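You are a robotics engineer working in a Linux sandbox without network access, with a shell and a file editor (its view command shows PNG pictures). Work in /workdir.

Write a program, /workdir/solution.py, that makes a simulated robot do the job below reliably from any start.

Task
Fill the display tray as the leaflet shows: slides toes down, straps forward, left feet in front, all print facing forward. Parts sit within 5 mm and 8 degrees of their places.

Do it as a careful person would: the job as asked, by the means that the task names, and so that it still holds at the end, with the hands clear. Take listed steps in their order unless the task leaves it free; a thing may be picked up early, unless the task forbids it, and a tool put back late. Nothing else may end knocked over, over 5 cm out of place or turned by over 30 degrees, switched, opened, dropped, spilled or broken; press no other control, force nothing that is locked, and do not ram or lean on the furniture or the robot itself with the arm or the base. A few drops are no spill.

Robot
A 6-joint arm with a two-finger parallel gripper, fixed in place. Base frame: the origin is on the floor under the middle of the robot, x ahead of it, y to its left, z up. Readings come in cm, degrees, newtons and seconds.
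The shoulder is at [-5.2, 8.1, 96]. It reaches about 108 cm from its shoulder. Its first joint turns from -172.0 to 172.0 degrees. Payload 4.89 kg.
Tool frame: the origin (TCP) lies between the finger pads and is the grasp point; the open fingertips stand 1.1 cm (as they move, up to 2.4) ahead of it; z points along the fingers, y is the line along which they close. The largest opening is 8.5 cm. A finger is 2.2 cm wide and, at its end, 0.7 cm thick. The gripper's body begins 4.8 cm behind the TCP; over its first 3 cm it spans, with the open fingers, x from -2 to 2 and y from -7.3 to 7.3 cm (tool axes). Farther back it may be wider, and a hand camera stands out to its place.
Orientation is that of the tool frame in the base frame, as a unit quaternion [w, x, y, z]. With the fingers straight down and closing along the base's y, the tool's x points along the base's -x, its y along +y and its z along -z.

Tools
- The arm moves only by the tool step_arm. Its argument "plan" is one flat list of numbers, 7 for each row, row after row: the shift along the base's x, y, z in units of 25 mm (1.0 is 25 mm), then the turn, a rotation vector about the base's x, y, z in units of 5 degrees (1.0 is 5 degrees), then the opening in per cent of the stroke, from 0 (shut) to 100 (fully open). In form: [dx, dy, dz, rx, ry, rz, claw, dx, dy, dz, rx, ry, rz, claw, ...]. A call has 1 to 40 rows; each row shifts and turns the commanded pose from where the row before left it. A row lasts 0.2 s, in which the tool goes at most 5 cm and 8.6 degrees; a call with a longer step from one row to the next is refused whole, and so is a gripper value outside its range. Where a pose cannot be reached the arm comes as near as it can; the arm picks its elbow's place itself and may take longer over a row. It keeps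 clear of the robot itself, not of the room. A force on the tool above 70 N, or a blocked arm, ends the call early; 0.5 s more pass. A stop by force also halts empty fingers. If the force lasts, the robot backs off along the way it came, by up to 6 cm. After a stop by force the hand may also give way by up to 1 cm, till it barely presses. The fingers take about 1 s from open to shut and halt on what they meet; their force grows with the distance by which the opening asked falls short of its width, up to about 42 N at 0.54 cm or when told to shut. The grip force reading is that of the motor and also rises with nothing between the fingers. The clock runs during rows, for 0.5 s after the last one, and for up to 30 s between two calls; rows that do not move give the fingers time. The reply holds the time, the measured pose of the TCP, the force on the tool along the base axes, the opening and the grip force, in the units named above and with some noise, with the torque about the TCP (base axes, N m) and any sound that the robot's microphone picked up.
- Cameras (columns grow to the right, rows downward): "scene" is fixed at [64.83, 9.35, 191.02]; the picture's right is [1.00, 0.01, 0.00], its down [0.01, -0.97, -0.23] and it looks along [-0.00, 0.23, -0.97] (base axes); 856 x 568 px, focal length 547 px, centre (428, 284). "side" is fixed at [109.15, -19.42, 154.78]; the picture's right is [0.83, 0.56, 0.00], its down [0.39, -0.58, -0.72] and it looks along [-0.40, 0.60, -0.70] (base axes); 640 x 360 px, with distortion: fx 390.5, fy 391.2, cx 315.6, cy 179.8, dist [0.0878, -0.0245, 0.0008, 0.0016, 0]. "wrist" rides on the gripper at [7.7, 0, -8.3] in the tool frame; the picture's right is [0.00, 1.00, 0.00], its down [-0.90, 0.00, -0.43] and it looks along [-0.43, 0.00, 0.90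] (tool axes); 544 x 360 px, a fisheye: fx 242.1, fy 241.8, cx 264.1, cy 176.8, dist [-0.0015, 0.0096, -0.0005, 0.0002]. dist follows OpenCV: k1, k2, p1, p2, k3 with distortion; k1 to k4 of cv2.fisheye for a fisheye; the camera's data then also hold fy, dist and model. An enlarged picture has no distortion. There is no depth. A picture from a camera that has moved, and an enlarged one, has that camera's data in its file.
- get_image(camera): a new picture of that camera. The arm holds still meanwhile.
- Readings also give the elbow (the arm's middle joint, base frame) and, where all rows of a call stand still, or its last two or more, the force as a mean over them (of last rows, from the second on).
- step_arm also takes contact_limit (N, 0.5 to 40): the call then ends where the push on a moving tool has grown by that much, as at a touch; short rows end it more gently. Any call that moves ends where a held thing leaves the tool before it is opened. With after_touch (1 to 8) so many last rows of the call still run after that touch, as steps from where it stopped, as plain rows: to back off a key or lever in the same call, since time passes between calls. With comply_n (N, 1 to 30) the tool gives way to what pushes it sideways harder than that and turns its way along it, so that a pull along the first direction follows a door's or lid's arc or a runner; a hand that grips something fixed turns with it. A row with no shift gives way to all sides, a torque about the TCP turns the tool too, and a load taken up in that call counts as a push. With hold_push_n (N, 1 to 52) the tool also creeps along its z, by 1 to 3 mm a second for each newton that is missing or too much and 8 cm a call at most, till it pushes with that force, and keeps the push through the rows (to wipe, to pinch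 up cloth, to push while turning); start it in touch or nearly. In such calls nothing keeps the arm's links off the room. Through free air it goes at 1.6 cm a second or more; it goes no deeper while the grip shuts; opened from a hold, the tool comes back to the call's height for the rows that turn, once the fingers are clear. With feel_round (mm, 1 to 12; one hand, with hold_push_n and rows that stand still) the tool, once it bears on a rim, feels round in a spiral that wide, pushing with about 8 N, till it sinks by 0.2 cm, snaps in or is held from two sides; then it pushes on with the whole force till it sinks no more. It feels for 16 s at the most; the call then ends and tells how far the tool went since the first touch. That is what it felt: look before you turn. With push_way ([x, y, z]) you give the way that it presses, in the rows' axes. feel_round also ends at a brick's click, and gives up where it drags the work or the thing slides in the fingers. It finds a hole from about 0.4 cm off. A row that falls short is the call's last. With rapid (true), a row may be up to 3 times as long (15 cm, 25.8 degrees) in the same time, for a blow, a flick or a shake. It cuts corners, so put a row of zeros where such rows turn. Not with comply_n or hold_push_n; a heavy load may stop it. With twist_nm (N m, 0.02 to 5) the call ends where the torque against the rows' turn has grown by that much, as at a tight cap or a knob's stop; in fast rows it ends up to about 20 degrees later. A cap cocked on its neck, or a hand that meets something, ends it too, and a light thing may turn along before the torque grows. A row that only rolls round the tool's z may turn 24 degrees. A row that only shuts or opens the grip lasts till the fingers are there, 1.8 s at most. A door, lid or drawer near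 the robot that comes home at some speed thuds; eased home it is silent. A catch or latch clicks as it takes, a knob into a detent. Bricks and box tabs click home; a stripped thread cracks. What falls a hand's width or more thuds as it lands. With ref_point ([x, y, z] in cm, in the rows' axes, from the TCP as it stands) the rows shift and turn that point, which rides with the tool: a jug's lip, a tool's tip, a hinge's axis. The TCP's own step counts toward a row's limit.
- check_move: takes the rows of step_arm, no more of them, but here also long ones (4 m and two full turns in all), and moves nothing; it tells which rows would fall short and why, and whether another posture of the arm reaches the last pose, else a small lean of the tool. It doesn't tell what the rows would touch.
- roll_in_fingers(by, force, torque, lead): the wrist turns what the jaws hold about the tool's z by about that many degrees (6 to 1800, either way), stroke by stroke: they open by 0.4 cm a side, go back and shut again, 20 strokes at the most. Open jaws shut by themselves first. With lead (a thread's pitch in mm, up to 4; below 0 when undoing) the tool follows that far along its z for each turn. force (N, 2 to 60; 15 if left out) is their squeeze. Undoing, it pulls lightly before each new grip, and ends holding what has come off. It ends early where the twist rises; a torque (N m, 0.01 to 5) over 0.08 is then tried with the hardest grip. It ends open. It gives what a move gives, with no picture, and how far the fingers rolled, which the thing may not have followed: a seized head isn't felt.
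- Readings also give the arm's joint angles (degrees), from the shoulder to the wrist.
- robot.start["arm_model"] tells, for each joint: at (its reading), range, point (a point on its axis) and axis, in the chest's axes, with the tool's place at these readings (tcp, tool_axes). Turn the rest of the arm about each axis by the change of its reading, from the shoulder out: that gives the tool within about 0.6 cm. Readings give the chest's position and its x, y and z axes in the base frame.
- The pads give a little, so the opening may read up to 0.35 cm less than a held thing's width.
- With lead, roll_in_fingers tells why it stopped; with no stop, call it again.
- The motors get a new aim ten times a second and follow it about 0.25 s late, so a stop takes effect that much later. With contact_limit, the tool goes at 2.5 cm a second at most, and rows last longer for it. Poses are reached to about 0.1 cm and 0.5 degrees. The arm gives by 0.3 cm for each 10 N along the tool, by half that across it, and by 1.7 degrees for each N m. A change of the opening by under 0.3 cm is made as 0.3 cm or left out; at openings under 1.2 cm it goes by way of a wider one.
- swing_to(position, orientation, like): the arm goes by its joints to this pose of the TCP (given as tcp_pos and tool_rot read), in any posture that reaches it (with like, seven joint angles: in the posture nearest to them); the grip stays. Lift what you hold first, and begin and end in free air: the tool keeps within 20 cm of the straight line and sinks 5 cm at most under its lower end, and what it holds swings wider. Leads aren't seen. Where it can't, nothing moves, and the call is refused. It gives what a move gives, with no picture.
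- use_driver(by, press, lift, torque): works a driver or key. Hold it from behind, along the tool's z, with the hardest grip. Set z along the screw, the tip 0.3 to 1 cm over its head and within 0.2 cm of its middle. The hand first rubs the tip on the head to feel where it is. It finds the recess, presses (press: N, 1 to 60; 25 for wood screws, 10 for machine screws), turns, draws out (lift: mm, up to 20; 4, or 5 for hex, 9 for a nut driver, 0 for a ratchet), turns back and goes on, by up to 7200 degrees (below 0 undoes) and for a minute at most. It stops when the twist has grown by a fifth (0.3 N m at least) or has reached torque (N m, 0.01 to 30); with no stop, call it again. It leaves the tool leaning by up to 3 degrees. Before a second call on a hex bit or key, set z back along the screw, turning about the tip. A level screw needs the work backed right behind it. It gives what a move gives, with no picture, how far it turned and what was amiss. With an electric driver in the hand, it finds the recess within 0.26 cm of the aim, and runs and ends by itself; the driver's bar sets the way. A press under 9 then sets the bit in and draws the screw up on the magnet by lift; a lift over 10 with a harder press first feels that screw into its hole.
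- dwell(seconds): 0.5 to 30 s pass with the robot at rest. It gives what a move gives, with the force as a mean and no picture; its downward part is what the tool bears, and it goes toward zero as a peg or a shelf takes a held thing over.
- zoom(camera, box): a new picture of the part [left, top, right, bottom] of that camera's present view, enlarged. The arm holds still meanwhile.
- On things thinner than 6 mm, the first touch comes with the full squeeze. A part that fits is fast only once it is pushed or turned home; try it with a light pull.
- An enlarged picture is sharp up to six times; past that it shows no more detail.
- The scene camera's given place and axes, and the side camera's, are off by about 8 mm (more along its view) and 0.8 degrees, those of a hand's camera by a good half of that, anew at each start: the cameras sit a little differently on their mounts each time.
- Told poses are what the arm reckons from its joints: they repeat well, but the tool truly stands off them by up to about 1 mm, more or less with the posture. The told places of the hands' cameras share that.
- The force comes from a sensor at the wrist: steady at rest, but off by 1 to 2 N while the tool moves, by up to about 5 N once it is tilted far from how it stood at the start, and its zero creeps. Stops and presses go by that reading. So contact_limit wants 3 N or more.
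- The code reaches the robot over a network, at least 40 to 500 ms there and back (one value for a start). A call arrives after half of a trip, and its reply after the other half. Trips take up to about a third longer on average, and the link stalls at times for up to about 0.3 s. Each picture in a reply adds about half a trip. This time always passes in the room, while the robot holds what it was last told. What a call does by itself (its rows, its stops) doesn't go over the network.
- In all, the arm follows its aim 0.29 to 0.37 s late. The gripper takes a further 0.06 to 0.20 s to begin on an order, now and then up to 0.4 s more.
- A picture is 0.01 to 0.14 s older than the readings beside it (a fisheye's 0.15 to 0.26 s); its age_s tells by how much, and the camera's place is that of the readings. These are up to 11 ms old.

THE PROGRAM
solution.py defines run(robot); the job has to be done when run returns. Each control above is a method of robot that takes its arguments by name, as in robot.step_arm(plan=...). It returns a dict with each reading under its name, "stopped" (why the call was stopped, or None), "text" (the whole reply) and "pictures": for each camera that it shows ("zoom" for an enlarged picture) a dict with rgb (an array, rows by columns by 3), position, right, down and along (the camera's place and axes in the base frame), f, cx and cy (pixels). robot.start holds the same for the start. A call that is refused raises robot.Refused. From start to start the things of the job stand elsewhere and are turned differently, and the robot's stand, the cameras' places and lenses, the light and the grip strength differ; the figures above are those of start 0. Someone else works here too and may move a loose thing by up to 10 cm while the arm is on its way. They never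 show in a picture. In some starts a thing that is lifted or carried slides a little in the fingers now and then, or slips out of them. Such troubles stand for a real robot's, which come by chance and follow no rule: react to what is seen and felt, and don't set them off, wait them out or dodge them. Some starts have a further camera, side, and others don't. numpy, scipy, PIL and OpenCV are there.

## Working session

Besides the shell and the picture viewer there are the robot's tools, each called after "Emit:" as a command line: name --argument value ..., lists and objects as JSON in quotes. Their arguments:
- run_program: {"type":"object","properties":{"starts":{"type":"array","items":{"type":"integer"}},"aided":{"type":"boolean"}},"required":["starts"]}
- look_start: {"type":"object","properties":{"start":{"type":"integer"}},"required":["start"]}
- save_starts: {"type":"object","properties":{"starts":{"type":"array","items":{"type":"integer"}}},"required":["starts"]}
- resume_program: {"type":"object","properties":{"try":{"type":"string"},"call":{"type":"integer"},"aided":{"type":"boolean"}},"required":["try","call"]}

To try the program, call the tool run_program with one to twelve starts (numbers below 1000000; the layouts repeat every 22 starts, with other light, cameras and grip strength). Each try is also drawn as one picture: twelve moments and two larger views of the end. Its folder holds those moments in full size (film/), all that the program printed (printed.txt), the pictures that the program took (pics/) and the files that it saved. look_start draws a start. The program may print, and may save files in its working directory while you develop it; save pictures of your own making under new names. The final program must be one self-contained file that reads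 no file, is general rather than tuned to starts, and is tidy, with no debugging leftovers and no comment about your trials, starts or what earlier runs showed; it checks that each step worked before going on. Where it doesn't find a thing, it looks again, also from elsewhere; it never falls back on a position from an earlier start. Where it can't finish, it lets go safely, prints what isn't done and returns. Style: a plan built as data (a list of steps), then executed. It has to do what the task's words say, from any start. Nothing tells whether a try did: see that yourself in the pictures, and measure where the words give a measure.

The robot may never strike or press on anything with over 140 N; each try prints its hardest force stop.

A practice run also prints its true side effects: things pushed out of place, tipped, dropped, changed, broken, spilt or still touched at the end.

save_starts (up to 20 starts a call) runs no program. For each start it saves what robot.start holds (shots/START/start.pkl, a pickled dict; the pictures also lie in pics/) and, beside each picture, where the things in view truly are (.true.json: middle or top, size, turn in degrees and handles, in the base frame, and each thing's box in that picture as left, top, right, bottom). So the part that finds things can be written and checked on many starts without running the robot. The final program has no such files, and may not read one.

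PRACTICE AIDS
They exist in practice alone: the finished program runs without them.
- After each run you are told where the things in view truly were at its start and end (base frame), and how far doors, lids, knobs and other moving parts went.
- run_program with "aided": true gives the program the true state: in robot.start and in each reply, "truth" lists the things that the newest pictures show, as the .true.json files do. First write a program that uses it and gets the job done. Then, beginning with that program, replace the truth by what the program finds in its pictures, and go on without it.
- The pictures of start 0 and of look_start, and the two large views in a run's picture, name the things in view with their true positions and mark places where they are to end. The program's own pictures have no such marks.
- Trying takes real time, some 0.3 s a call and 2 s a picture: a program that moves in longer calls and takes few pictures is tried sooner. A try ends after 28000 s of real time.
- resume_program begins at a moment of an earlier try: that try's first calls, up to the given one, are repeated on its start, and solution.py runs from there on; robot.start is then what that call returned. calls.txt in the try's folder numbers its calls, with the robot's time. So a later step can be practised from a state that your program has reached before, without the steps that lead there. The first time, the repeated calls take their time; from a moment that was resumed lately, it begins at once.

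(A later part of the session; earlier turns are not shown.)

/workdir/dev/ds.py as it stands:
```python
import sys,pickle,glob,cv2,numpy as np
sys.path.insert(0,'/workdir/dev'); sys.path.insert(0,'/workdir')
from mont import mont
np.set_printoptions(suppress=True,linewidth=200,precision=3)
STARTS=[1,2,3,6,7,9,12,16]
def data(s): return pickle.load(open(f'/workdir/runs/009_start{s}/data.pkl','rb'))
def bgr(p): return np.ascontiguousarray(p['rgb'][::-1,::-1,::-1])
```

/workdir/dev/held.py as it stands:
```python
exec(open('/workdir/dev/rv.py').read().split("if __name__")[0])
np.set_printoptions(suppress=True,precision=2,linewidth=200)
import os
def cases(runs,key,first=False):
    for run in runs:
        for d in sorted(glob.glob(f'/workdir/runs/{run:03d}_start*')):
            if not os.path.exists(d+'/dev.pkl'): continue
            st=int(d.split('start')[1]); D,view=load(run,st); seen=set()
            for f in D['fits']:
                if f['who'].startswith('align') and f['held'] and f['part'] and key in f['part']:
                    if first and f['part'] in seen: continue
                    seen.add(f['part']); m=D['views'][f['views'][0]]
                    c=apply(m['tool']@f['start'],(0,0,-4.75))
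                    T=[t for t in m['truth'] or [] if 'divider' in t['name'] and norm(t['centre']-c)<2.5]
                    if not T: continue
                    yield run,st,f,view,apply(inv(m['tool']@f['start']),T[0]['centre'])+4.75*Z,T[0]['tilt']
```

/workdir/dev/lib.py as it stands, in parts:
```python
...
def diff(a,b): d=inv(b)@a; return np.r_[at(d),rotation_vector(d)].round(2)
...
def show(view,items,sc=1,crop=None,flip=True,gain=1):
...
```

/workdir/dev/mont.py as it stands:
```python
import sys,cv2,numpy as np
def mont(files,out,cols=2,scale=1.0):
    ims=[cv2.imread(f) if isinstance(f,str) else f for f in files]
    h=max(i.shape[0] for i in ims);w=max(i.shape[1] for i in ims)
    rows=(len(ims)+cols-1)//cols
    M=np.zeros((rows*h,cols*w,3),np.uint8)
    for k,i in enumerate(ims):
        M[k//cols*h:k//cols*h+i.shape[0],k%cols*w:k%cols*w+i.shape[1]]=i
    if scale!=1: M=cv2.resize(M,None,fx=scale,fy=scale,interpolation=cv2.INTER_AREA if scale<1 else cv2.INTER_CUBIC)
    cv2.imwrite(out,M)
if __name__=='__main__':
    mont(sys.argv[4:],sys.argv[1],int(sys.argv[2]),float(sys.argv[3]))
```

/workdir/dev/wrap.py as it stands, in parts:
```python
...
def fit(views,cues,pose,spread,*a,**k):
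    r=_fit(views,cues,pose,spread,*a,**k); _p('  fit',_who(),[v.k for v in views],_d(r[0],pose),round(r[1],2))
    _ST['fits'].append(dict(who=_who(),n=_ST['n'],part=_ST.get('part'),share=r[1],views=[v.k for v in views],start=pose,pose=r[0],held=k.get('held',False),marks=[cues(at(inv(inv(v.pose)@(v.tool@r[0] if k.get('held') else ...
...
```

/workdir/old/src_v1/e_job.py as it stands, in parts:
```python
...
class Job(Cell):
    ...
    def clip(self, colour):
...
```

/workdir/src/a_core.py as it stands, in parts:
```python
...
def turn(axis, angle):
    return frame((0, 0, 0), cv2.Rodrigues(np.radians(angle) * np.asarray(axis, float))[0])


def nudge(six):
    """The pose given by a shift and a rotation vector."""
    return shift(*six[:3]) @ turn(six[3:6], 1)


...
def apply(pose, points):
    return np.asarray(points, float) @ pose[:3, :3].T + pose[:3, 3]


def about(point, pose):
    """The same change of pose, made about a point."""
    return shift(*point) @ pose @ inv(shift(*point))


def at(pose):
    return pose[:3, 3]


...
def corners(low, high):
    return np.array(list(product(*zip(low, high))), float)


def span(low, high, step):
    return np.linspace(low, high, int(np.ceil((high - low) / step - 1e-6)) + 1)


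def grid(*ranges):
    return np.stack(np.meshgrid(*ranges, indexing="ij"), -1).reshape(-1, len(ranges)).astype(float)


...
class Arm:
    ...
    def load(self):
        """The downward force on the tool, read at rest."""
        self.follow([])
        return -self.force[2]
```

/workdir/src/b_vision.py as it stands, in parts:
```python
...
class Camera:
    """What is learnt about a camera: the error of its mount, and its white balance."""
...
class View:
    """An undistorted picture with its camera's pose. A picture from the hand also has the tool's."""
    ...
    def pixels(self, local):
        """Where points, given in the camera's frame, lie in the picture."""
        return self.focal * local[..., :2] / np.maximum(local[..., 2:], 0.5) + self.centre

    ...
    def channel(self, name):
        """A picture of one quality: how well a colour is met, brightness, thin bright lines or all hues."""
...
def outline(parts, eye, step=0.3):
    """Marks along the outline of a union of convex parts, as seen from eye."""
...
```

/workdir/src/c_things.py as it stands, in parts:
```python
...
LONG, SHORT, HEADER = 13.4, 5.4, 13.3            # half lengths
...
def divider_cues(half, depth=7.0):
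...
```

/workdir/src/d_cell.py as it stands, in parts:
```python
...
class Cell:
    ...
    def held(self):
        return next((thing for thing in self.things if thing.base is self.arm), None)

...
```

```bash
cd /workdir && grep -E "\] M |lower" runs/047_start142/log.txt | cut -c1-170
```

```text
[10 120s] M free h 11.43 F [-0.12 -0.71 -0.44] M [ 0.08 -0.02 -0.01] ([0.14, -0.29, 16.2], 3) ['moment']
[12 122s] M free h 11.43 F [-0.12 -0.74 -0.43] M [ 0.08 -0.02 -0.01] ([0.14, -0.29, 16.2], 3) ['moment']
[13 124s]   lower drive<_run left 9.46 off [-0.1   0.05 -9.46 -0.23 -0.01  0.37] F [-0.1  0.1 -0.1] w 0.29
[15 126s] M stop h 9.36 F [ 0.14 -0.07  0.22] M [-0.03  0.    0.  ] ([0.14, -0.29, 14.1], 3) ['moment']
[21 134s] M turned h 9.38 F [-0.24 -0.24  4.63] M [ 0.05 -0.4   0.  ] ([0.21, -0.36, 14.1], 3) ['moment']
[22 136s]   lower drive<_run left 8.44 off [ 0.18 -0.01 -8.44 -0.17  0.28  0.16] F [ 0.4  1.2 -0.6] w 0.29
[24 138s] M stop h 8.48 F [ 0.12  0.32 -0.11] M [-0.04  0.03  0.  ] ([-0.07, -0.21, 12.8], 10) ['moment']
[30 146s] M turned h 8.45 F [ 0.14  0.2  -0.32] M [-0.01 -0.01 -0.01] ([0.06, -0.35, 12.8], 9) ['moment']
[31 148s]   lower drive<_run left 8.34 off [ 0.16 -0.03 -8.34  0.23  0.18  0.27] F [ 0.5  0.1 -0.5] w 0.29
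[33 150s] M stop h 8.31 F [ 0.17  0.6  -0.55] M [-0.06  0.04  0.  ] ([0.06, -0.35, 12.6], 10) ['moment']
[39 158s] M turned h 8.29 F [-0.34 -0.58  1.1 ] M [ 0.03 -0.07 -0.01] ([-0.0, -0.28, 12.6], 10) ['moment']
[40 160s]   lower drive<_run left 8.20 off [ 0.33 -0.   -8.2   0.21  0.25  0.27] F [0.2 0.3 0.2] w 0.29
[42 162s] M stop h 8.19 F [-0.07  0.39 -0.11] M [-0.02 -0.03 -0.01] ([-0.07, -0.21, 12.4], 11) ['moment']
[48 170s] M turned h 8.22 F [ 0.34 -0.28 -0.26] M [ 0.04 -0.    0.  ] ([-0.07, -0.21, 12.5], 12) ['moment']
[49 172s]   lower drive<_run left 7.75 off [ 0.18  0.09 -7.75  0.   -0.1  -0.2 ] F [0.4 0.6 0.1] w 0.29
[51 173s] M stop h 7.68 F [0.05 0.15 0.4 ] M [-0.01  0.03  0.  ] ([-0.07, -0.21, 11.9], 13) ['moment']
[57 182s] M turned h 7.7 F [0.45 0.53 3.98] M [-0.16 -0.34 -0.07] ([-0.15, -0.14, 11.9], 13) ['moment']
[58 183s]   lower drive<_run left 7.70 off [ 0.27 -0.   -7.7  -0.23  0.06 -0.1 ] F [0.2 0.  2.3] w 0.29
[60 185s] M stop h 7.64 F [0.55 0.2  1.6 ] M [-0.09 -0.06 -0.03] ([-0.15, -0.14, 11.8], 13) ['moment']
[66 193s] M turned h 7.56 F [ 0.05  0.45 -0.1 ] M [-0.1  -0.01  0.  ] ([-0.07, -0.07, 11.7], 14) ['moment']
[67 195s]   lower drive<_run left 7.46 off [ 0.16  0.05 -7.46 -0.33 -0.33 -0.57] F [-0.3 -0.6  0.6] w 0.29
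[69 197s] M stop h 7.38 F [-0.1  -0.73  0.53] M [ 0.14 -0.   -0.01] ([-0.07, -0.07, 11.6], 14) ['moment']
[75 205s] M turned h 7.42 F [-0.85  0.51  5.91] M [ 0.16 -0.37  0.08] ([-0.0, -0.14, 11.5], 14) ['moment']
```

```bash
cd /workdir && awk '/STEP left short/{f=1} /STEP middle/{f=0} f' runs/046_start122/log.txt | grep -E "held short|sight_st|lower" | cut -c1-120 | awk '/held/{h=$0; next} /lower feed/{print h, "LEFT", $6; next} {print}' | tail -22; grep -h "sight_standing set" runs/03[2-9]*/log.txt runs/046*/log.txt | sed 's/.*advance //; s/array//g' | tr '\n' ';' | cut -c1-2500
```

```text
[124 234s]    held short divide centre err [-0.51  0.05 -0.46] tilt err 4 LEFT 9.88
[131 242s]    held short divide centre err [-0.52 -0.02 -0.47] tilt err 4 LEFT 9.82
[138 251s]    held short divide centre err [-0.51  0.01 -0.41] tilt err 5 LEFT 9.87
[145 260s]    held short divide centre err [-0.55 -0.08 -0.43] tilt err 5 LEFT 9.84
[152 268s]    held short divide centre err [-0.61 -0.05 -0.41] tilt err 5 LEFT 9.79
[164 294s]   lower stand_down<set_down left 1.25 off [ 0.09  0.06 -1.25  0.11 -0.    0.05] F [0.2 0.  0.1] w 0.29
[169 301s]   sight_standing set_down<advance -0.50 true [array([-0.77, -0.4 ])]
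[174 314s]    held short divide centre err [-0.38  0.06 -0.27] tilt err 2 LEFT 9.84
[181 323s]    held short divide centre err [-0.36  0.07 -0.27] tilt err 3 LEFT 9.78
[188 332s]    held short divide centre err [-0.4   0.03 -0.24] tilt err 4 LEFT 9.80
[195 340s]    held short divide centre err [-0.4   0.04 -0.24] tilt err 3 LEFT 9.75
[199 345s]    held short divide centre err [-0.43 -0.04 -0.26] tilt err 4 LEFT 9.70
[211 370s]   lower stand_down<set_down left 0.95 off [ 0.05  0.02 -0.95 -0.21 -0.36 -0.01] F [0.  0.1 0.4] w 0.29
[216 378s]   sight_standing set_down<advance -0.01 true [array([-0.35, -0.34])]
[221 390s]    held short divide centre err [-0.46  0.03 -0.4 ] tilt err 4 LEFT 9.84
[228 399s]    held short divide centre err [-0.51 -0.07 -0.43] tilt err 4 LEFT 9.83
[235 407s]    held short divide centre err [-0.5  -0.04 -0.44] tilt err 4 LEFT 9.84
[242 416s]    held short divide centre err [-0.54 -0.02 -0.34] tilt err 5 LEFT 9.84
[249 424s]    held short divide centre err [-0.52 -0.03 -0.34] tilt err 4 LEFT 9.82
[258 446s]   lower stand_down<set_down left 1.10 off [ 0.14 -0.04 -1.1  -0.02 -0.09  0.04] F [ 0.4 -0.2 -0.2] w 0.29
[263 453s]   sight_standing set_down<advance -0.24 true [array([-0.55, -0.41])]
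[268 466s]    held short divide centre err [-0.24  0.05 -0.02] tilt err 0 LEFT 0.07
-0.02 true [([-0.02,  0.13])];0.18 true [([-0.09, -0.39])];-0.51 true [([-0.56,  0.08])];0.10 true [];-0.11 true [];-1.23 true [([-1.43, -0.06])];-0.02 true [([ 0.05, -0.06])];-0.03 true [([ 0.05, -0.35])];-0.04 true [([ 0.05, -0.35])];0.02 true [([0.12, 0.01])];0.16 true [([0.2 , 0.08])];-0.02 true [([0.05, 0.08])];-0.02 true [([0.06, 0.36])];-0.01 true [([0.05, 0.08])];-0.00 true [([ 0.05, -0.35])];-0.03 true [([ 0.05, -0.06])];0.01 true [([0.06, 0.22])];0.19 true [([ 0.23, -0.05])];0.33 true [([ 0.01, -0.14])];-0.47 true [([-0.57,  0.09])];-0.39 true [([-0.8 , -0.27])];-0.22 true [([-0.45,  0.02])];0.56 true [([ 0.11, -0.09])];0.05 true [([-0.03, -0.34])];0.26 true [([-0.11, -0.43])];0.09 true [([ 0.25, -0.26])];0.37 true [([0.12, 0.43])];0.23 true [([-0.15, -0.27])];-0.10 true [([-0.41,  0.25])];-0.52 true [([-0.29, -0.25])];0.16 true [([ 0.22, -0.18])];0.37 true [([ 0.05, -0.16])];-0.10 true [([-0.28,  0.26])];0.00 true [([-0.28, -0.79])];0.43 true [([ 0.44, -0.08])];0.33 true [([ 0.09, -0.02])];0.03 true [([0.06, 0.08])];0.28 true [([0.19, 0.2 ])];1.10 true [([ 1.01, -0.39])];0.07 true [([-0.13, -0.04])];0.00 true [([-3.55, -0.  ])];0.00 true [([-0.38, -0.56])];-0.04 true [([-0.17,  0.04])];-0.16 true [([-0.15,  0.09])];0.02 true [([-0.17, -0.33])];0.00 true [];-0.53 true [([-0.08,  0.16])];-2.06 true [([-0.07, -0.42])];-2.07 true [([-2.26, -0.5 ])];-0.19 true [([-0.31,  0.09])];0.62 true [([ 0.08, -0.33])];0.32 true [([-0.07, -0.34])];-0.31 true [([-0.75, -0.43])];-2.62 true [];0.15 true [([ 0.28, -0.19])];0.06 true [([-0.01,  0.05])];1.17 true [([ 0.91, -0.02])];0.32 true [([ 0.25, -0.04])];0.56 true [([ 0.11, -0.32])];0.08 true [([-0.39,  0.03])];0.29 true [([-0.04,  0.24])];0.74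 true [([0.54, 0.1 ])];-0.03 true [([-0.02, -0.05])];-0.38 true [([-0.07,  0.08])];0.00 true [([ 0.22, -0.5 ])];0.11 true [([-0.22,  0.14])];0.27 true [([0.  , 0.34])];-0.09 true [([-0.03,  0.03])];0.46 true [([ 0.09, -0.4 ])];-0.43 true [([-0.42, -0.33])];0.29 true [([ 0.01, -0.21])];-0.11 true [([ 0.05, -0.04])];0.36 true [([ 0.18, -0.19])];-0.70 true [([-0.25, -0.01])];-0.03 true [([0.19, 0.08])];0.32 true [([0.11, 0.02])];0.25 true [([0.42, 0.01])];-1.94 true [([-1.56,  0.3 ])];-0.18 true [([-0.19, -0.09])];0.40 true [([0.36, 0.07])];0.05 true [([-0.01, -0.41])];0.20 true [([0.02, 0.31])];0.02 true [([-0.01,  0.02])];0.29 true [([ 0.28, -0.11])];0.00 true [([ 1.22, -0.43])];1.10 true [([ 1.3 , -0.56])];-0.08 true [([-0.17, -0.4 ])];0.07 true [([-0.08,  0.35])];0.25 tru
```

```bash
cd /workdir && cat > /tmp/h.py <<'EOF'
exec(open('/workdir/dev/held.py').read())
import sys,pickle
out=[]
for key in ('long','short'):
    for run,st,f,view,err,tilt in cases([25,32,33,34,35,36,46],key):
        v=view(f['views'][0]); v.m=None
        out.append(dict(key=key,run=run,st=st,n=f['n'],part=f['part'],start=f['start'],pose=f['pose'],share=f['share'],err=err,tilt=tilt,rgb=np.clip(v.rgb,0,255).astype(np.float16),focal=v.focal,centre=v.centre,told=v.told,cam=(v.camera.error,v.camera.gain),tool=v.tool,free=v.free))
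# thin out repeats
keep=[];seen={}
for o in out:
    k=(o['key'],o['run'],o['st'],o['part'],tuple(o['start'][:3,3].round(1)[[0,2]]),o['tilt'])
    seen[k]=seen.get(k,0)+1
    if seen[k]<=(2 if o['key']=='long' else 1): keep.append(o)
print(len(out),len(keep)); pickle.dump(keep,open('/tmp/held.pkl','wb'))
EOF
python3 /tmp/h.py; ls -la /tmp/held.pkl
```

```text
444 292
-rw-r--r-- 1 agent agent 605176811 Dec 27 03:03 /tmp/held.pkl
```

```bash
cd /workdir && cat > dev/hl.py <<'EOF'
exec(open('/workdir/dev/lib.py').read())
import pickle
np.set_printoptions(suppress=True,precision=2,linewidth=200)
def items():
    for o in pickle.load(open('/tmp/held.pkl','rb')):
        v=View.__new__(View); v.rgb=o['rgb'].astype(np.float32); v.focal,v.centre,v.told,v.tool,v.free=o['focal'],o['centre'],o['told'],o['tool'],o['free']
        v.camera=Camera(*o['cam']); v._channels={}; o['v']=None
        yield o,v
EOF
cat > /tmp/h2.py <<'EOF'
exec(open('/workdir/dev/hl.py').read())
R={}
rows={'long':[], 'short':[]}
for o,v in items():
    if o['tilt']>0 or abs(o['err'][[0,2]]).max()>0.13: continue
    loc=inv(v.pose)@v.tool@o['pose']; sgn=np.sign(at(inv(loc))[0]-at(inv(o['pose']))[0])
    H=v.channel('hues'); t=np.arange(-1.2,1.21,0.02)
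    if o['key']=='long': lines=[np.c_[sgn*(x+t),0*t,0*t] for x in (-6.8,0,6.8)]
    else: lines=[np.c_[sgn*(-5.4+t),0*t,0*t],np.c_[sgn*(5.4+t),0*t,0*t],np.c_[sgn*(5.4+t),0*t,-9.5+0*t]]
    r=[]
    for L in lines:
        p=v.pixels(apply(loc,L)).astype(np.float32)
        r.append(cv2.remap(H,p[None],None,cv2.INTER_CUBIC)[0])
    rows[o['key']].append(np.vstack([np.vstack([x,np.zeros((4,3))]) for x in r])[:,0])
ims=[]
for k,a in rows.items():
    a=np.array(a)[:70]; print(k,len(rows[k]),sgn); a=a/np.percentile(a,90,axis=1,keepdims=True)
    im=cv2.resize((np.clip(a,0,1.2)*210).astype(np.uint8),None,fx=3.5,fy=5,interpolation=cv2.INTER_NEAREST)
    for j in range(3):
        for d in (-25,0,25): x=int((j*125+60.5+d)*3.5); im[:8,x]=255
    ims.append(im)
cv2.imwrite('/workdir/v/a.png',np.vstack(ims))
EOF
python3 /tmp/h2.py
```

```text
long 79 -1.0
short 101 -1.0
```

View /workdir/v/a.png

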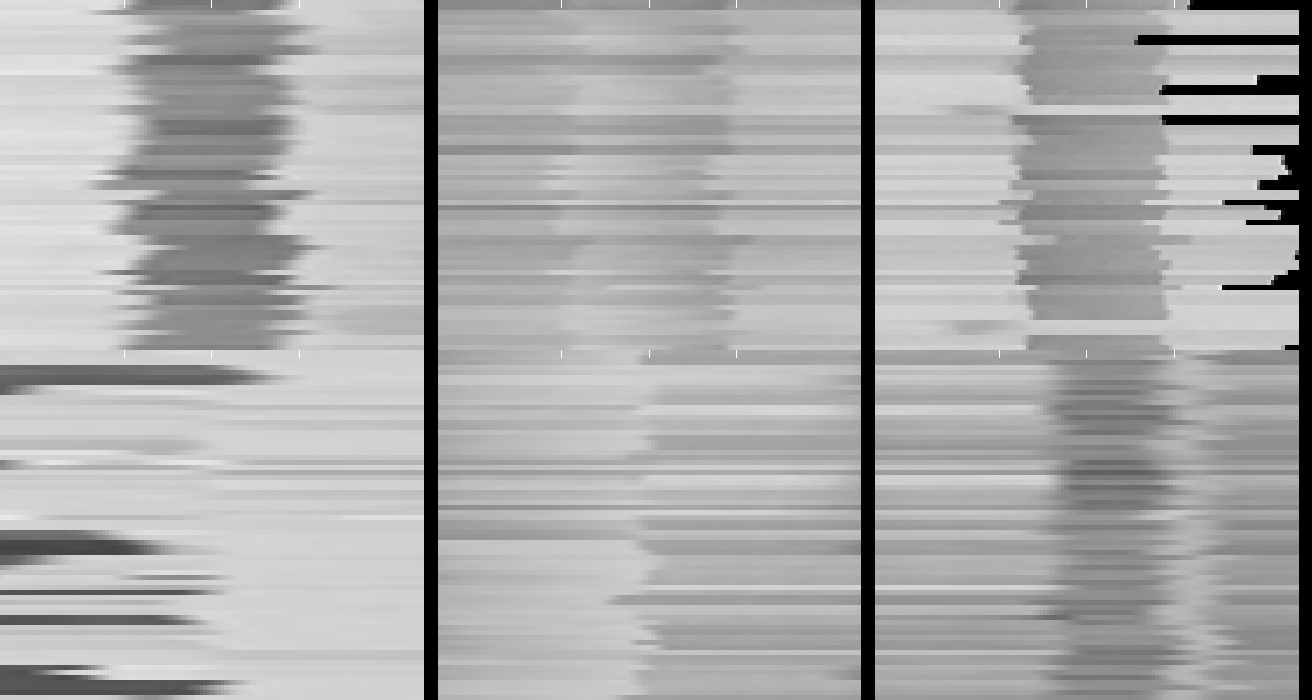

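```bash
cd /workdir && cat > /tmp/h3.py <<'EOF'
exec(open('/workdir/dev/hl.py').read())
import time
SL=grid(span(-0.6,0.6,0.06),[0],span(-0.2,0.9,0.05),[0],span(-8,8,0.25),[0])
SP=np.array([about((0,0,1.5),nudge(s)) for s in SL])
def slip(view,local,steps,W=(0.25,1,0.6,1,6,1),cap=0.5):
    hues=cv2.GaussianBlur(view.channel('hues'),(0,0),0.6)
    change=norm(np.roll(hues,1,0)-np.roll(hues,-1,0),axis=2)
    points=apply(local,(np.array(steps)[:,None]+0.42*np.array([0*Y,Y,-Y])).reshape(-1,3))
    poses=inv(view.pose)@view.tool@SP
    spots=view.pixels(points@poses[:,:3,:3].transpose(0,2,1)+poses[:,None,:3,3])
    seen=map_coordinates(change,spots.T[::-1],order=1).reshape(len(steps),3,-1)
    gain=np.sqrt(np.clip(seen[:,0]-0.8*seen[:,1:].max(1),0,cap)).sum(0)
    score=gain-0.1*np.sum((SL/W)**2,axis=1)
    k=np.argmax(score); return k,gain[k],gain[np.argmin(np.sum((SL/W)**2,axis=1))]
res=[]
for o,v in items():
    L=o['pose']; sgn=np.sign(L[0,0])
    if o['key']=='long': steps=[(x+d,0,0) for x in (-6.8,0,6.8) for d in (-0.41,0.41)]
    else: steps=[(-5.4,0,0),(5.4,0,0),(sgn*5.23,0,-9.5)]
    t=time.time(); k,g,g0=slip(v,L,steps); new=SP[k]@L
    c=apply(inv(o['start'])@new,(0,0,-4.75))+4.75*Z
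    tilt=np.degrees(np.arccos((v.tool@new)[2,2]))
    res.append((o['key'],o['run'],o['st'],o['n'],o['tilt'],tilt,SL[k][[0,2,4]],(c-o['err'])[[0,2]],o['err'][[0,2]],g,g0))
print(time.time()-t)
for key in ('long','short'):
    N=[r for r in res if r[0]==key and r[4]==0 and abs(r[8]).max()<0.15]
    S=np.array([r[6] for r in N]); print(key,'no slip',len(N),'mean',S.mean(0),'sd',S.std(0),'pct',np.percentile(abs(S),[50,90,97,100],axis=0).tolist())
    for r in res:
        if r[0]==key and (r not in [] ) and (r[4]>1 or abs(r[8]).max()>0.25 or abs(r[6][2])>1.6): print(r[1],r[2],r[3],'tilt',r[4],round(r[5],1),r[6],'resid',r[7],'was',r[8],round(r[9],2),round(r[10],2))
EOF
python3 /tmp/h3.py | cut -c1-150 | head -100
```

```text
0.09999394416809082
long no slip 86 mean [ 0.03 -0.05 -0.06] sd [0.08 0.07 1.41] pct [[0.05999999999999994, 0.04999999999999999, 0.25], [0.15, 0.15000000000000002, 1.0], 
25 101 49 tilt 0 4.7 [-0.12 -0.15  4.75] resid [-0.17  0.49] was [ 0.04 -0.05] 2.81 2.44
25 107 49 tilt 0 5.8 [ 0.    0.9  -5.75] resid [0.26 0.29] was [ 0.07 -1.52] 2.9 0.36
25 107 55 tilt 0 4.8 [-0.06  0.85 -4.75] resid [0.25 0.39] was [ 0.08 -1.52] 2.83 0.38
32 112 49 tilt 0 3.1 [ 0.18  0.   -2.75] resid [ 0.   -0.19] was [-0.02  0.04] 2.94 1.58
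32 115 82 tilt 1 5.1 [-0.06 -0.2   5.25] resid [-0.19  0.48] was [-0.02  0.05] 1.91 1.41
32 115 85 tilt 1 7.7 [-0.24 -0.15  7.5 ] resid [-0.08  0.62] was [-0.06  0.01] 2.24 1.41
32 115 141 tilt 2 5.7 [ 0.06 -0.2   5.75] resid [-0.15  0.47] was [-0.21  0.09] 1.95 0.98
32 115 154 tilt 2 0.5 [-0.06  0.1   0.5 ] resid [ 0.23 -0.09] was [-0.19  0.02] 1.97 1.2
32 115 182 tilt 0 6.5 [ 0.12 -0.2   6.5 ] resid [-0.22  0.6 ] was [-0.23  0.01] 1.93 0.37
32 115 187 tilt 0 1.5 [-0.18  0.3  -1.5 ] resid [ 0.53 -0.41] was [-0.27  0.02] 1.9 0.9
32 115 213 tilt 1 6.4 [ 0.12 -0.2   6.25] resid [-0.18  0.62] was [-0.26 -0.02] 1.28 0.41
32 115 219 tilt 1 8.2 [ 0.36 -0.2   8.  ] resid [-0.45  0.71] was [-0.31 -0.  ] 1.2 0.13
32 119 49 tilt 2 2.1 [ 0.  0. -2.] resid [0.04 0.09] was [ 0.08 -0.2 ] 3.41 2.3
32 119 55 tilt 2 1.3 [ 0.    0.05 -1.5 ] resid [0.01 0.02] was [ 0.07 -0.16] 3.54 2.36
33 132 112 tilt 1 1.8 [ 0.24 -0.15  1.  ] resid [0.06 0.1 ] was [-0.36  0.11] 3.84 0.77
33 132 118 tilt 17 6.0 [ 0.06 -0.2   6.  ] resid [ 0.46 -0.7 ] was [-0.84  1.27] 2.17 0.71
33 132 137 tilt 21 0.9 [-0.12  0.2   0.75] resid [ 1.02 -1.77] was [-0.94  1.62] 1.02 0.0
33 132 140 tilt 21 4.4 [ 0.   0.2 -4.5] resid [ 1.22 -2.11] was [-0.96  1.66] 1.26 0.31
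35 123 126 tilt 3 3.2 [ 0.06  0.25 -3.  ] resid [0.05 0.08] was [ 0.06 -0.51] 3.73 0.16
35 123 132 tilt 3 2.1 [ 0.06  0.3  -2.25] resid [-0.02  0.08] was [ 0.09 -0.52] 3.71 0.0
35 123 139 tilt 2 2.4 [ 0.06  0.3  -2.5 ] resid [0.01 0.02] was [ 0.07 -0.47] 3.89 0.0
35 123 145 tilt 2 1.9 [ 0.06  0.3  -2.  ] resid [0.04 0.02] was [ 0.01 -0.44] 3.61 0.0
35 127 214 tilt 0 6.5 [0.18 0.3  6.25] resid [-0.02 -2.11] was [-0.49  2.2 ] 0.95 0.0
35 127 221 tilt 1 1.2 [ 0.18 -0.2   1.25] resid [ 0.31 -1.95] was [-0.57  2.23] 0.85 0.0
35 127 227 tilt 1 5.8 [0.12 0.1  5.25] resid [ 0.09 -2.02] was [-0.49  2.24] 1.38 0.23
35 132 122 tilt 0 7.6 [-0.42  0.1   7.75] resid [-0.26 -1.93] was [0.27 2.32] 1.49 0.0
35 132 128 tilt 0 4.0 [-0.48 -0.2   3.75] resid [ 0.03 -1.91] was [0.25 2.34] 1.49 0.0
36 124 226 tilt 0 6.5 [ 0.18 -0.15  6.25] resid [-0.84 -1.71] was [0.34 2.25] 1.41 0.21
36 124 232 tilt 0 6.2 [ 0.18 -0.15  6.  ] resid [-0.77 -1.77] was [0.28 2.29] 1.48 0.33
46 115 124 tilt 0 7.7 [-0.18 -0.1   7.75] resid [-0.19  0.65] was [-0.03 -0.07] 2.4 1.67
46 115 192 tilt 3 2.3 [ 0.12  0.2  -2.  ] resid [-0.11  0.04] was [ 0.1  -0.35] 2.02 0.83
46 115 199 tilt 3 4.8 [-0.06  0.35 -4.75] resid [ 0.26 -0.19] was [ 0.07 -0.44] 2.0 0.94
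46 140 49 tilt 0 5.6 [ 0.3   0.05 -5.5 ] resid [ 0.01 -0.38] was [0.01 0.02] 2.82 1.88
46 140 55 tilt 0 5.4 [ 0.3   0.05 -5.5 ] resid [-0.02 -0.41] was [0.05 0.06] 2.83 2.18
46 142 49 tilt 3 2.5 [ 0.06  0.2  -2.5 ] resid [-0.05  0.01] was [ 0.13 -0.36] 3.16 0.23
46 142 56 tilt 4 3.7 [ 0.06  0.2  -3.5 ] resid [-0.05  0.04] was [ 0.2  -0.45] 3.39 0.54
46 142 63 tilt 4 0.4 [-0.12  0.2   0.5 ] resid [-0.05  0.28] was [ 0.15 -0.45] 2.94 0.68
46 142 69 tilt 3 2.7 [ 0.06  0.25 -3.25] resid [-0.06 -0.06] was [ 0.19 -0.39] 3.09 0.56
46 142 75 tilt 2 2.0 [ 0.06  0.15 -1.25] resid [-0.01  0.02] was [ 0.02 -0.24] 3.64 0.58
short no slip 107 mean [-0.01 -0.02 -0.02] sd [0.07 0.12 0.63] pct [[0.0, 0.04999999999999999, 0.25], [0.05999999999999994, 0.15000000000000002, 0.75]
25 111 78 tilt 1 0.4 [-0.06 -0.05 -0.25] resid [-0.18 -0.  ] was [0.26 0.06] 1.64 0.7
32 115 307 tilt 0 1.8 [ 0.18 -0.2  -1.75] resid [-0.    0.25] was [-0.07  0.03] 1.12 0.71
32 118 124 tilt 2 2.0 [0.  0.1 2. ] resid [-0.08  0.  ] was [-0.04 -0.19] 1.31 0.44
32 119 124 tilt 5 4.5 [ 0.12 -0.15  4.75] resid [-0.09  0.52] was [-0.33 -0.56] 1.79 0.0
32 119 131 tilt 6 3.9 [ 0.  -0.1  4. ] resid [0.01 0.53] was [-0.26 -0.59] 1.68 0.21
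32 122 95 tilt 9 7.5 [-0.06  0.35  7.75] resid [0.05 0.16] was [-0.48 -0.83] 1.5 0.1
32 122 102 tilt 10 7.7 [-0.06  0.35  8.  ] resid [0.07 0.19] was [-0.52 -0.86] 1.34 0.3
32 122 112 tilt 11 8.1 [0.12 0.7  8.  ] resid [-0.04 -0.16] was [-0.59 -0.87] 1.41 0.23
33 124 268 tilt 4 1.2 [ 0.    0.   -1.25] resid [0.67 0.52] was [-0.6  -0.47] 1.02 0.71
33 124 275 tilt 5 1.0 [ 0.    0.   -1.25] resid [0.64 0.58] was [-0.57 -0.52] 0.92 0.87
33 124 289 tilt 4 4.8 [0.06 0.25 5.  ] resid [0.2  0.07] was [-0.57 -0.52] 1.29 0.81
33 124 318 tilt 6 5.6 [0.06 0.2  5.75] resid [0.02 0.23] was [-0.45 -0.67] 1.88 0.9
33 124 368 tilt 0 0.7 [ 0.18  0.3  -0.5 ] resid [ 0.18 -0.15] was [-0.33 -0.13] 1.74 0.87
33 125 127 tilt 0 0.9 [ 0.18 -0.2   0.75] resid [0.21 0.2 ] was [-0.44 -0.04] 1.39 0.97
33 133 73 tilt 2 2.2 [-0.36 -0.2   2.25] resid [0.06 2.04] was [ 0.15 -1.93] 1.73 0.19
33 133 160 tilt 0 0.6 [ 0.42 -0.2  -0.75] resid [-0.11  0.21] was [-0.26  0.02] 2.03 0.8
35 127 368 tilt 0 1.4 [0.06 0.   1.25] resid [ 0.24 -0.02] was [-0.38 -0.03] 1.3 0.47
35 127 461 tilt 0 2.0 [ 0.  -0.1  2. ] resid [ 0.32 -0.05] was [-0.44  0.06] 1.35 0.49
35 128 291 tilt 0 0.3 [0.  0.  0.5] resid [ 0.26 -0.08] was [-0.29  0.06] 1.27 0.96
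35 128 434 tilt 0 1.4 [ 0.12 -0.05  1.5 ] resid [ 0.28 -0.04] was [-0.49  0.02] 1.32 0.4
35 128 518 tilt 0 1.4 [ 0.06 -0.05  1.5 ] resid [0.22 0.01] was [-0.37 -0.02] 1.4 0.36
35 132 311 tilt 0 1.1 [ 0.06 -0.2   1.25] resid [0.26 0.13] was [-0.4   0.01] 1.54 1.04
35 132 384 tilt 0 1.4 [0.   0.05 1.25] resid [ 0.25 -0.11] was [-0.33  0.  ] 1.41 0.23
36 127 272 tilt 0 1.5 [ 0.06 -0.05  1.5 ] resid [ 0.19 -0.03] was [-0.35  0.01] 1.32 0.26
36 128 240 tilt 0 2.9 [ 0.06 -0.2   2.75] resid [0.27 0.03] was [-0.5   0.06] 1.22 0.35
36 128 323 tilt 0 1.7 [ 0.12 -0.05  1.75] resid [ 0.26 -0.04] was [-0.49  0.02] 1.39 0.08
36 129 327 tilt 3 7.9 [-0.06 -0.15  7.75] resid [-0.15  1.87] was [-0.29 -2.04] 1.49 0.0
46 117 87 tilt 0 1.9 [-0.24  0.8   1.75] resid [ 0.24 -0.89] was [-0.11  0.02] 2.03 0.71
46 122 78 tilt 3 2.8 [0.   0.1  2.75] resid [-0.05  0.12] was [-0.12 -0.34] 1.66 0.33
46 122 102 tilt 4 3.5 [-0.06  0.15  3.25] resid [-0.02 -0.02] was [-0.12 -0.26] 1.74 0.29
46 122 124 tilt 4 3.5 [ 0.36 -0.1   3.25] resid [-0.05  0.42] was [-0.51 -0.46] 1.18 0.24
46 122 138 tilt 5 3.8 [0.36 0.1  4.  ] resid [-0.09  0.13] was [-0.51 -0.41] 1.49 0.0
46 122 174 tilt 2 7.4 [-0.24 -0.2   7.5 ] resid [0.14 0.18] was [-0.38 -0.27] 1.75 0.22
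46 122 242 tilt 5 4.9 [0.06 0.35 4.5 ] resid [ 0.2 -0.2] was [-0.54 -0.34] 1.41 0.15
46 138 142 tilt 3 2.7 [-0.12  0.2   2.75] resid [ 0.19 -0.08] was [-0.24 -0.24] 1.53 0.0
46 139 127 tilt 4 3.0 [0.   0.25 3.25] resid [-0.11  0.06] was [-0.09 -0.44] 1.41 0.09
46 139 134 tilt 5 3.2 [0.  0.3 3. ] resid [-0.09 -0.  ] was [-0.1  -0.42] 1.41 0.21
46 140 101 tilt 0 2.0 [-0.3 -0.2  2. ] resid [0.03 0.04] was [0.14 0.08] 1.39 0.96
46 142 123 tilt 0 3.3 [-0.42 -0.2   3.5 ] resid [ 0.14 -0.  ] was [0.06 0.06] 1.67 1.31
```

```bash
cd /workdir && cat > /tmp/h4.py <<'EOF'
exec(open('/workdir/dev/hl.py').read())
from mont import mont
res=[]; ims=[]
for o,v in items():
    if o['tilt']>0 or abs(o['err']).max()>0.2: continue
    half=LONG if o['key']=='long' else SHORT
    box=corners((-half,-.15,-9.5),(half,.15,0))
    sil=lambda eye:[('hues',outline([box],eye,0.3))]
    L=o['start']; out=[]
    a,sa=fit([v],divider_cues(half),L,(0.05,0.2,0.05,0,0.3,0.5),(0.3,0.2,0.12,0.08),held=True)
    b,sb=fit([v],sil,L,(0.05,0.2,0.05,0.7,0.3,0.7),(0.3,0.2,0.12,0.08),held=True)
    c,sc=max((fit([v],sil,about((0,0,1.5),turn(Z,k))@L,(0.05,0.2,0.05,0.7,0.3,0.7),(0.3,0.2,0.12,0.08),held=True) for k in (0,-1,1)),key=share_of)
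    ends=lambda p: apply(inv(L)@p,[(-half,0,-9.5),(half,0,-9.5)])[:,1]
    ey=at(inv(inv(v.pose)@v.tool@L))[1]
    res.append((o['key'],o['run'],o['st'],o['n'],ey,sa,sb,sc,ends(a),ends(b),ends(c),diff(c,L)[[3,5]]))
    if o['key']=='long' and sa<0.6 and len(ims)<12 and not any(r[2]==o['st'] for r in res[:-1]):
        for cu,p in ((divider_cues(half),a),(sil,c)):
            im=show(v,[(cu,v.tool@p)],2); u=1088-int(v.pixels(apply(inv(v.pose)@v.tool,(0,0,2)))[0]*2); im=np.ascontiguousarray(im[400:,u-60:u+60]); cv2.putText(im,str(o['st']),(2,14),0,0.5,(0,255,255),1); ims.append(im)
cv2.imwrite('/workdir/v/a.png',np.hstack(ims))
for key in ('long','short'):
    R=[r for r in res if r[0]==key]; print(key,len(R),'share pct',[np.percentile([r[k] for r in R],[0,10,50]).round(2) for k in (5,6,7)],'rms ends',[np.sqrt(np.mean([r[k]**2 for r in R],0)) for k in (8,9,10)])
    for r in R:
        if abs(r[8]-r[10]).max()>0.15 or r[7]<0.55: print(r[1:4],np.array(r[4:8]),*r[8:])
EOF
python3 /tmp/h4.py | cut -c1-150 | head -70
```

```text
long 86 share pct [array([0.45, 0.58, 0.9 ]), array([0.78, 0.97, 1.  ]), array([0.94, 0.98, 1.  ])] rms ends [array([0.08, 0.06]), array([0.12, 0.08])
(32, 115, 49) [-0.42  0.48  0.98  0.98] [-0.09 -0.06] [ 0.24 -0.16] [ 0.24 -0.16] [-0.28 -0.85]
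(32, 115, 55) [-0.34  0.47  1.    1.  ] [0.   0.04] [ 0.34 -0.06] [ 0.34 -0.06] [-0.2  -0.85]
(46, 115, 49) [-0.37  0.46  0.99  0.99] [-0.06 -0.05] [ 0.27 -0.2 ] [ 0.29 -0.25] [-0.46 -1.15]
(46, 115, 55) [-0.32  0.57  1.    1.  ] [0.   0.01] [ 0.34 -0.13] [ 0.34 -0.13] [-0.37 -1.  ]
(46, 115, 118) [-0.37  0.57  0.98  0.99] [-0.08 -0.04] [ 0.3  -0.18] [ 0.31 -0.22] [-0.33 -1.15]
(46, 115, 124) [-0.31  0.45  1.    1.  ] [-0.02  0.02] [ 0.38 -0.14] [ 0.38 -0.14] [-0.26 -1.11]
short 111 share pct [array([0.47, 0.63, 0.9 ]), array([0.73, 0.8 , 0.93]), array([0.8 , 0.87, 0.95])] rms ends [array([0.06, 0.05]), array([0.05, 0.06
(25, 101, 123) [0.26 0.87 0.95 0.97] [ 0.01 -0.01] [ 0.01 -0.02] [ 0.01 -0.18] [-0.09 -1.02]
(25, 102, 110) [-0.22  0.57  0.8   0.83] [0.03 0.03] [ 0.01 -0.03] [0.   0.19] [0.15 0.97]
(25, 15, 109) [0.28 0.94 0.95 0.95] [0.07 0.06] [0.1  0.13] [0.08 0.23] [0.1 0.8]
(25, 7, 130) [-0.19  0.47  0.8   0.97] [0.04 0.04] [ 0.02 -0.  ] [0.01 0.2 ] [-0.05  1.  ]
(32, 115, 284) [-0.42  0.63  0.73  0.88] [0.06 0.06] [-0.01 -0.05] [ 0.02 -0.19] [-0.36 -1.12]
(32, 115, 307) [-0.42  0.63  0.77  0.91] [0.06 0.05] [-0.02 -0.06] [ 0.01 -0.2 ] [-0.37 -1.13]
(32, 116, 83) [-0.15  0.98  0.83  0.84] [-0.06 -0.04] [-0.09 -0.08] [-0.07 -0.23] [-0.27 -0.87]
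(32, 118, 78) [-0.15  0.82  0.78  0.94] [-0.13 -0.13] [-0.14 -0.13] [-0.14  0.09] [-0.2   1.21]
(32, 118, 101) [-0.15  0.82  0.78  0.89] [-0.16 -0.15] [-0.16 -0.15] [-0.15  0.06] [-0.24  1.14]
(32, 120, 78) [-0.18  0.47  0.83  0.87] [0.04 0.03] [-0.04 -0.08] [-0.  -0.2] [-0.29 -1.06]
(32, 120, 101) [-0.18  0.5   0.83  0.9 ] [0.04 0.03] [-0.04 -0.08] [-0.01 -0.2 ] [-0.34 -1.04]
(32, 121, 78) [-0.12  1.    0.97  0.97] [-0.05 -0.06] [-0.05 -0.07] [-0.05 -0.23] [-0.1  -0.94]
(32, 121, 101) [-0.12  1.    0.97  0.97] [-0.04 -0.05] [-0.04 -0.06] [-0.04 -0.21] [-0.13 -0.89]
(32, 121, 124) [-0.11  1.    0.87  0.97] [-0.04 -0.03] [-0.03 -0.03] [-0.04 -0.21] [-0.13 -0.93]
(32, 122, 141) [0.04 0.85 0.77 0.87] [0.08 0.09] [0.04 0.05] [ 0.06 -0.17] [-0.32 -1.22]
(33, 124, 105) [-0.04  0.97  0.87  0.95] [-0.04 -0.04] [-0.04 -0.04] [-0.04 -0.21] [-0.04 -0.92]
(33, 128, 133) [-0.04  1.    0.9   0.97] [-0.03 -0.03] [-0.05 -0.06] [-0.06 -0.26] [-0.34 -1.09]
(33, 128, 153) [-0.04  1.    0.93  0.97] [-0.01 -0.01] [-0.02 -0.04] [-0.02 -0.22] [-0.31 -1.02]
(35, 126, 380) [0.14 0.96 0.88 0.98] [0.09 0.09] [0.07 0.08] [0.1  0.29] [0.19 0.99]
(35, 126, 442) [0.14 1.   0.97 0.98] [0.09 0.09] [0.08 0.08] [0.11 0.32] [0.18 1.1 ]
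(35, 127, 293) [0.09 0.93 0.93 0.98] [-0.01 -0.  ] [-0.02 -0.01] [0.  0.2] [0.24 1.03]
(36, 124, 262) [0.03 1.   0.83 0.97] [0.02 0.02] [0.02 0.02] [0.05 0.27] [0.33 1.14]
(36, 124, 370) [0.03 1.   0.83 0.95] [0. 0.] [-0.  0.] [0.03 0.24] [0.29 1.15]
(36, 124, 393) [0.03 1.   0.8  0.95] [-0. -0.] [-0.01 -0.01] [0.01 0.22] [0.24 1.12]
(36, 125, 110) [0.09 0.98 0.87 0.93] [0.07 0.07] [0.06 0.06] [0.09 0.31] [0.23 1.18]
(36, 126, 303) [0.02 0.95 0.97 1.  ] [0.03 0.04] [0.04 0.06] [0.04 0.2 ] [0.07 0.86]
(36, 126, 400) [0.02 0.95 0.8  0.94] [0.03 0.05] [0.03 0.03] [ 0.03 -0.12] [-0.06 -0.77]
(36, 126, 545) [0.02 0.95 0.93 0.94] [0.02 0.04] [0.03 0.06] [0.04 0.2 ] [0.14 0.85]
(46, 117, 87) [-0.12  1.    0.87  0.94] [0.02 0.05] [0.03 0.04] [0.03 0.21] [0.19 0.91]
(46, 117, 109) [-0.12  0.92  0.9   0.93] [-0.03 -0.03] [-0.02 -0.01] [-0.02  0.16] [0.12 0.94]
(46, 117, 132) [-0.12  0.92  0.9   0.97] [0.01 0.01] [0.02 0.02] [0.02 0.19] [0.04 0.92]
(46, 138, 119) [0.04 1.   0.9  0.94] [0.06 0.07] [0.05 0.05] [0.05 0.22] [-0.01  0.86]
(46, 141, 74) [0.06 0.97 0.83 0.97] [-0.06 -0.06] [-0.07 -0.05] [-0.06  0.14] [0.05 1.06]
(46, 141, 97) [0.06 0.97 0.83 0.97] [-0.02 -0.02] [-0.04 -0.03] [-0.03 -0.21] [-0.04 -0.96]
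(46, 141, 120) [0.06 0.89 0.89 0.97] [-0.04 -0.04] [-0.04 -0.06] [-0.03  0.17] [0.07 1.05]
```

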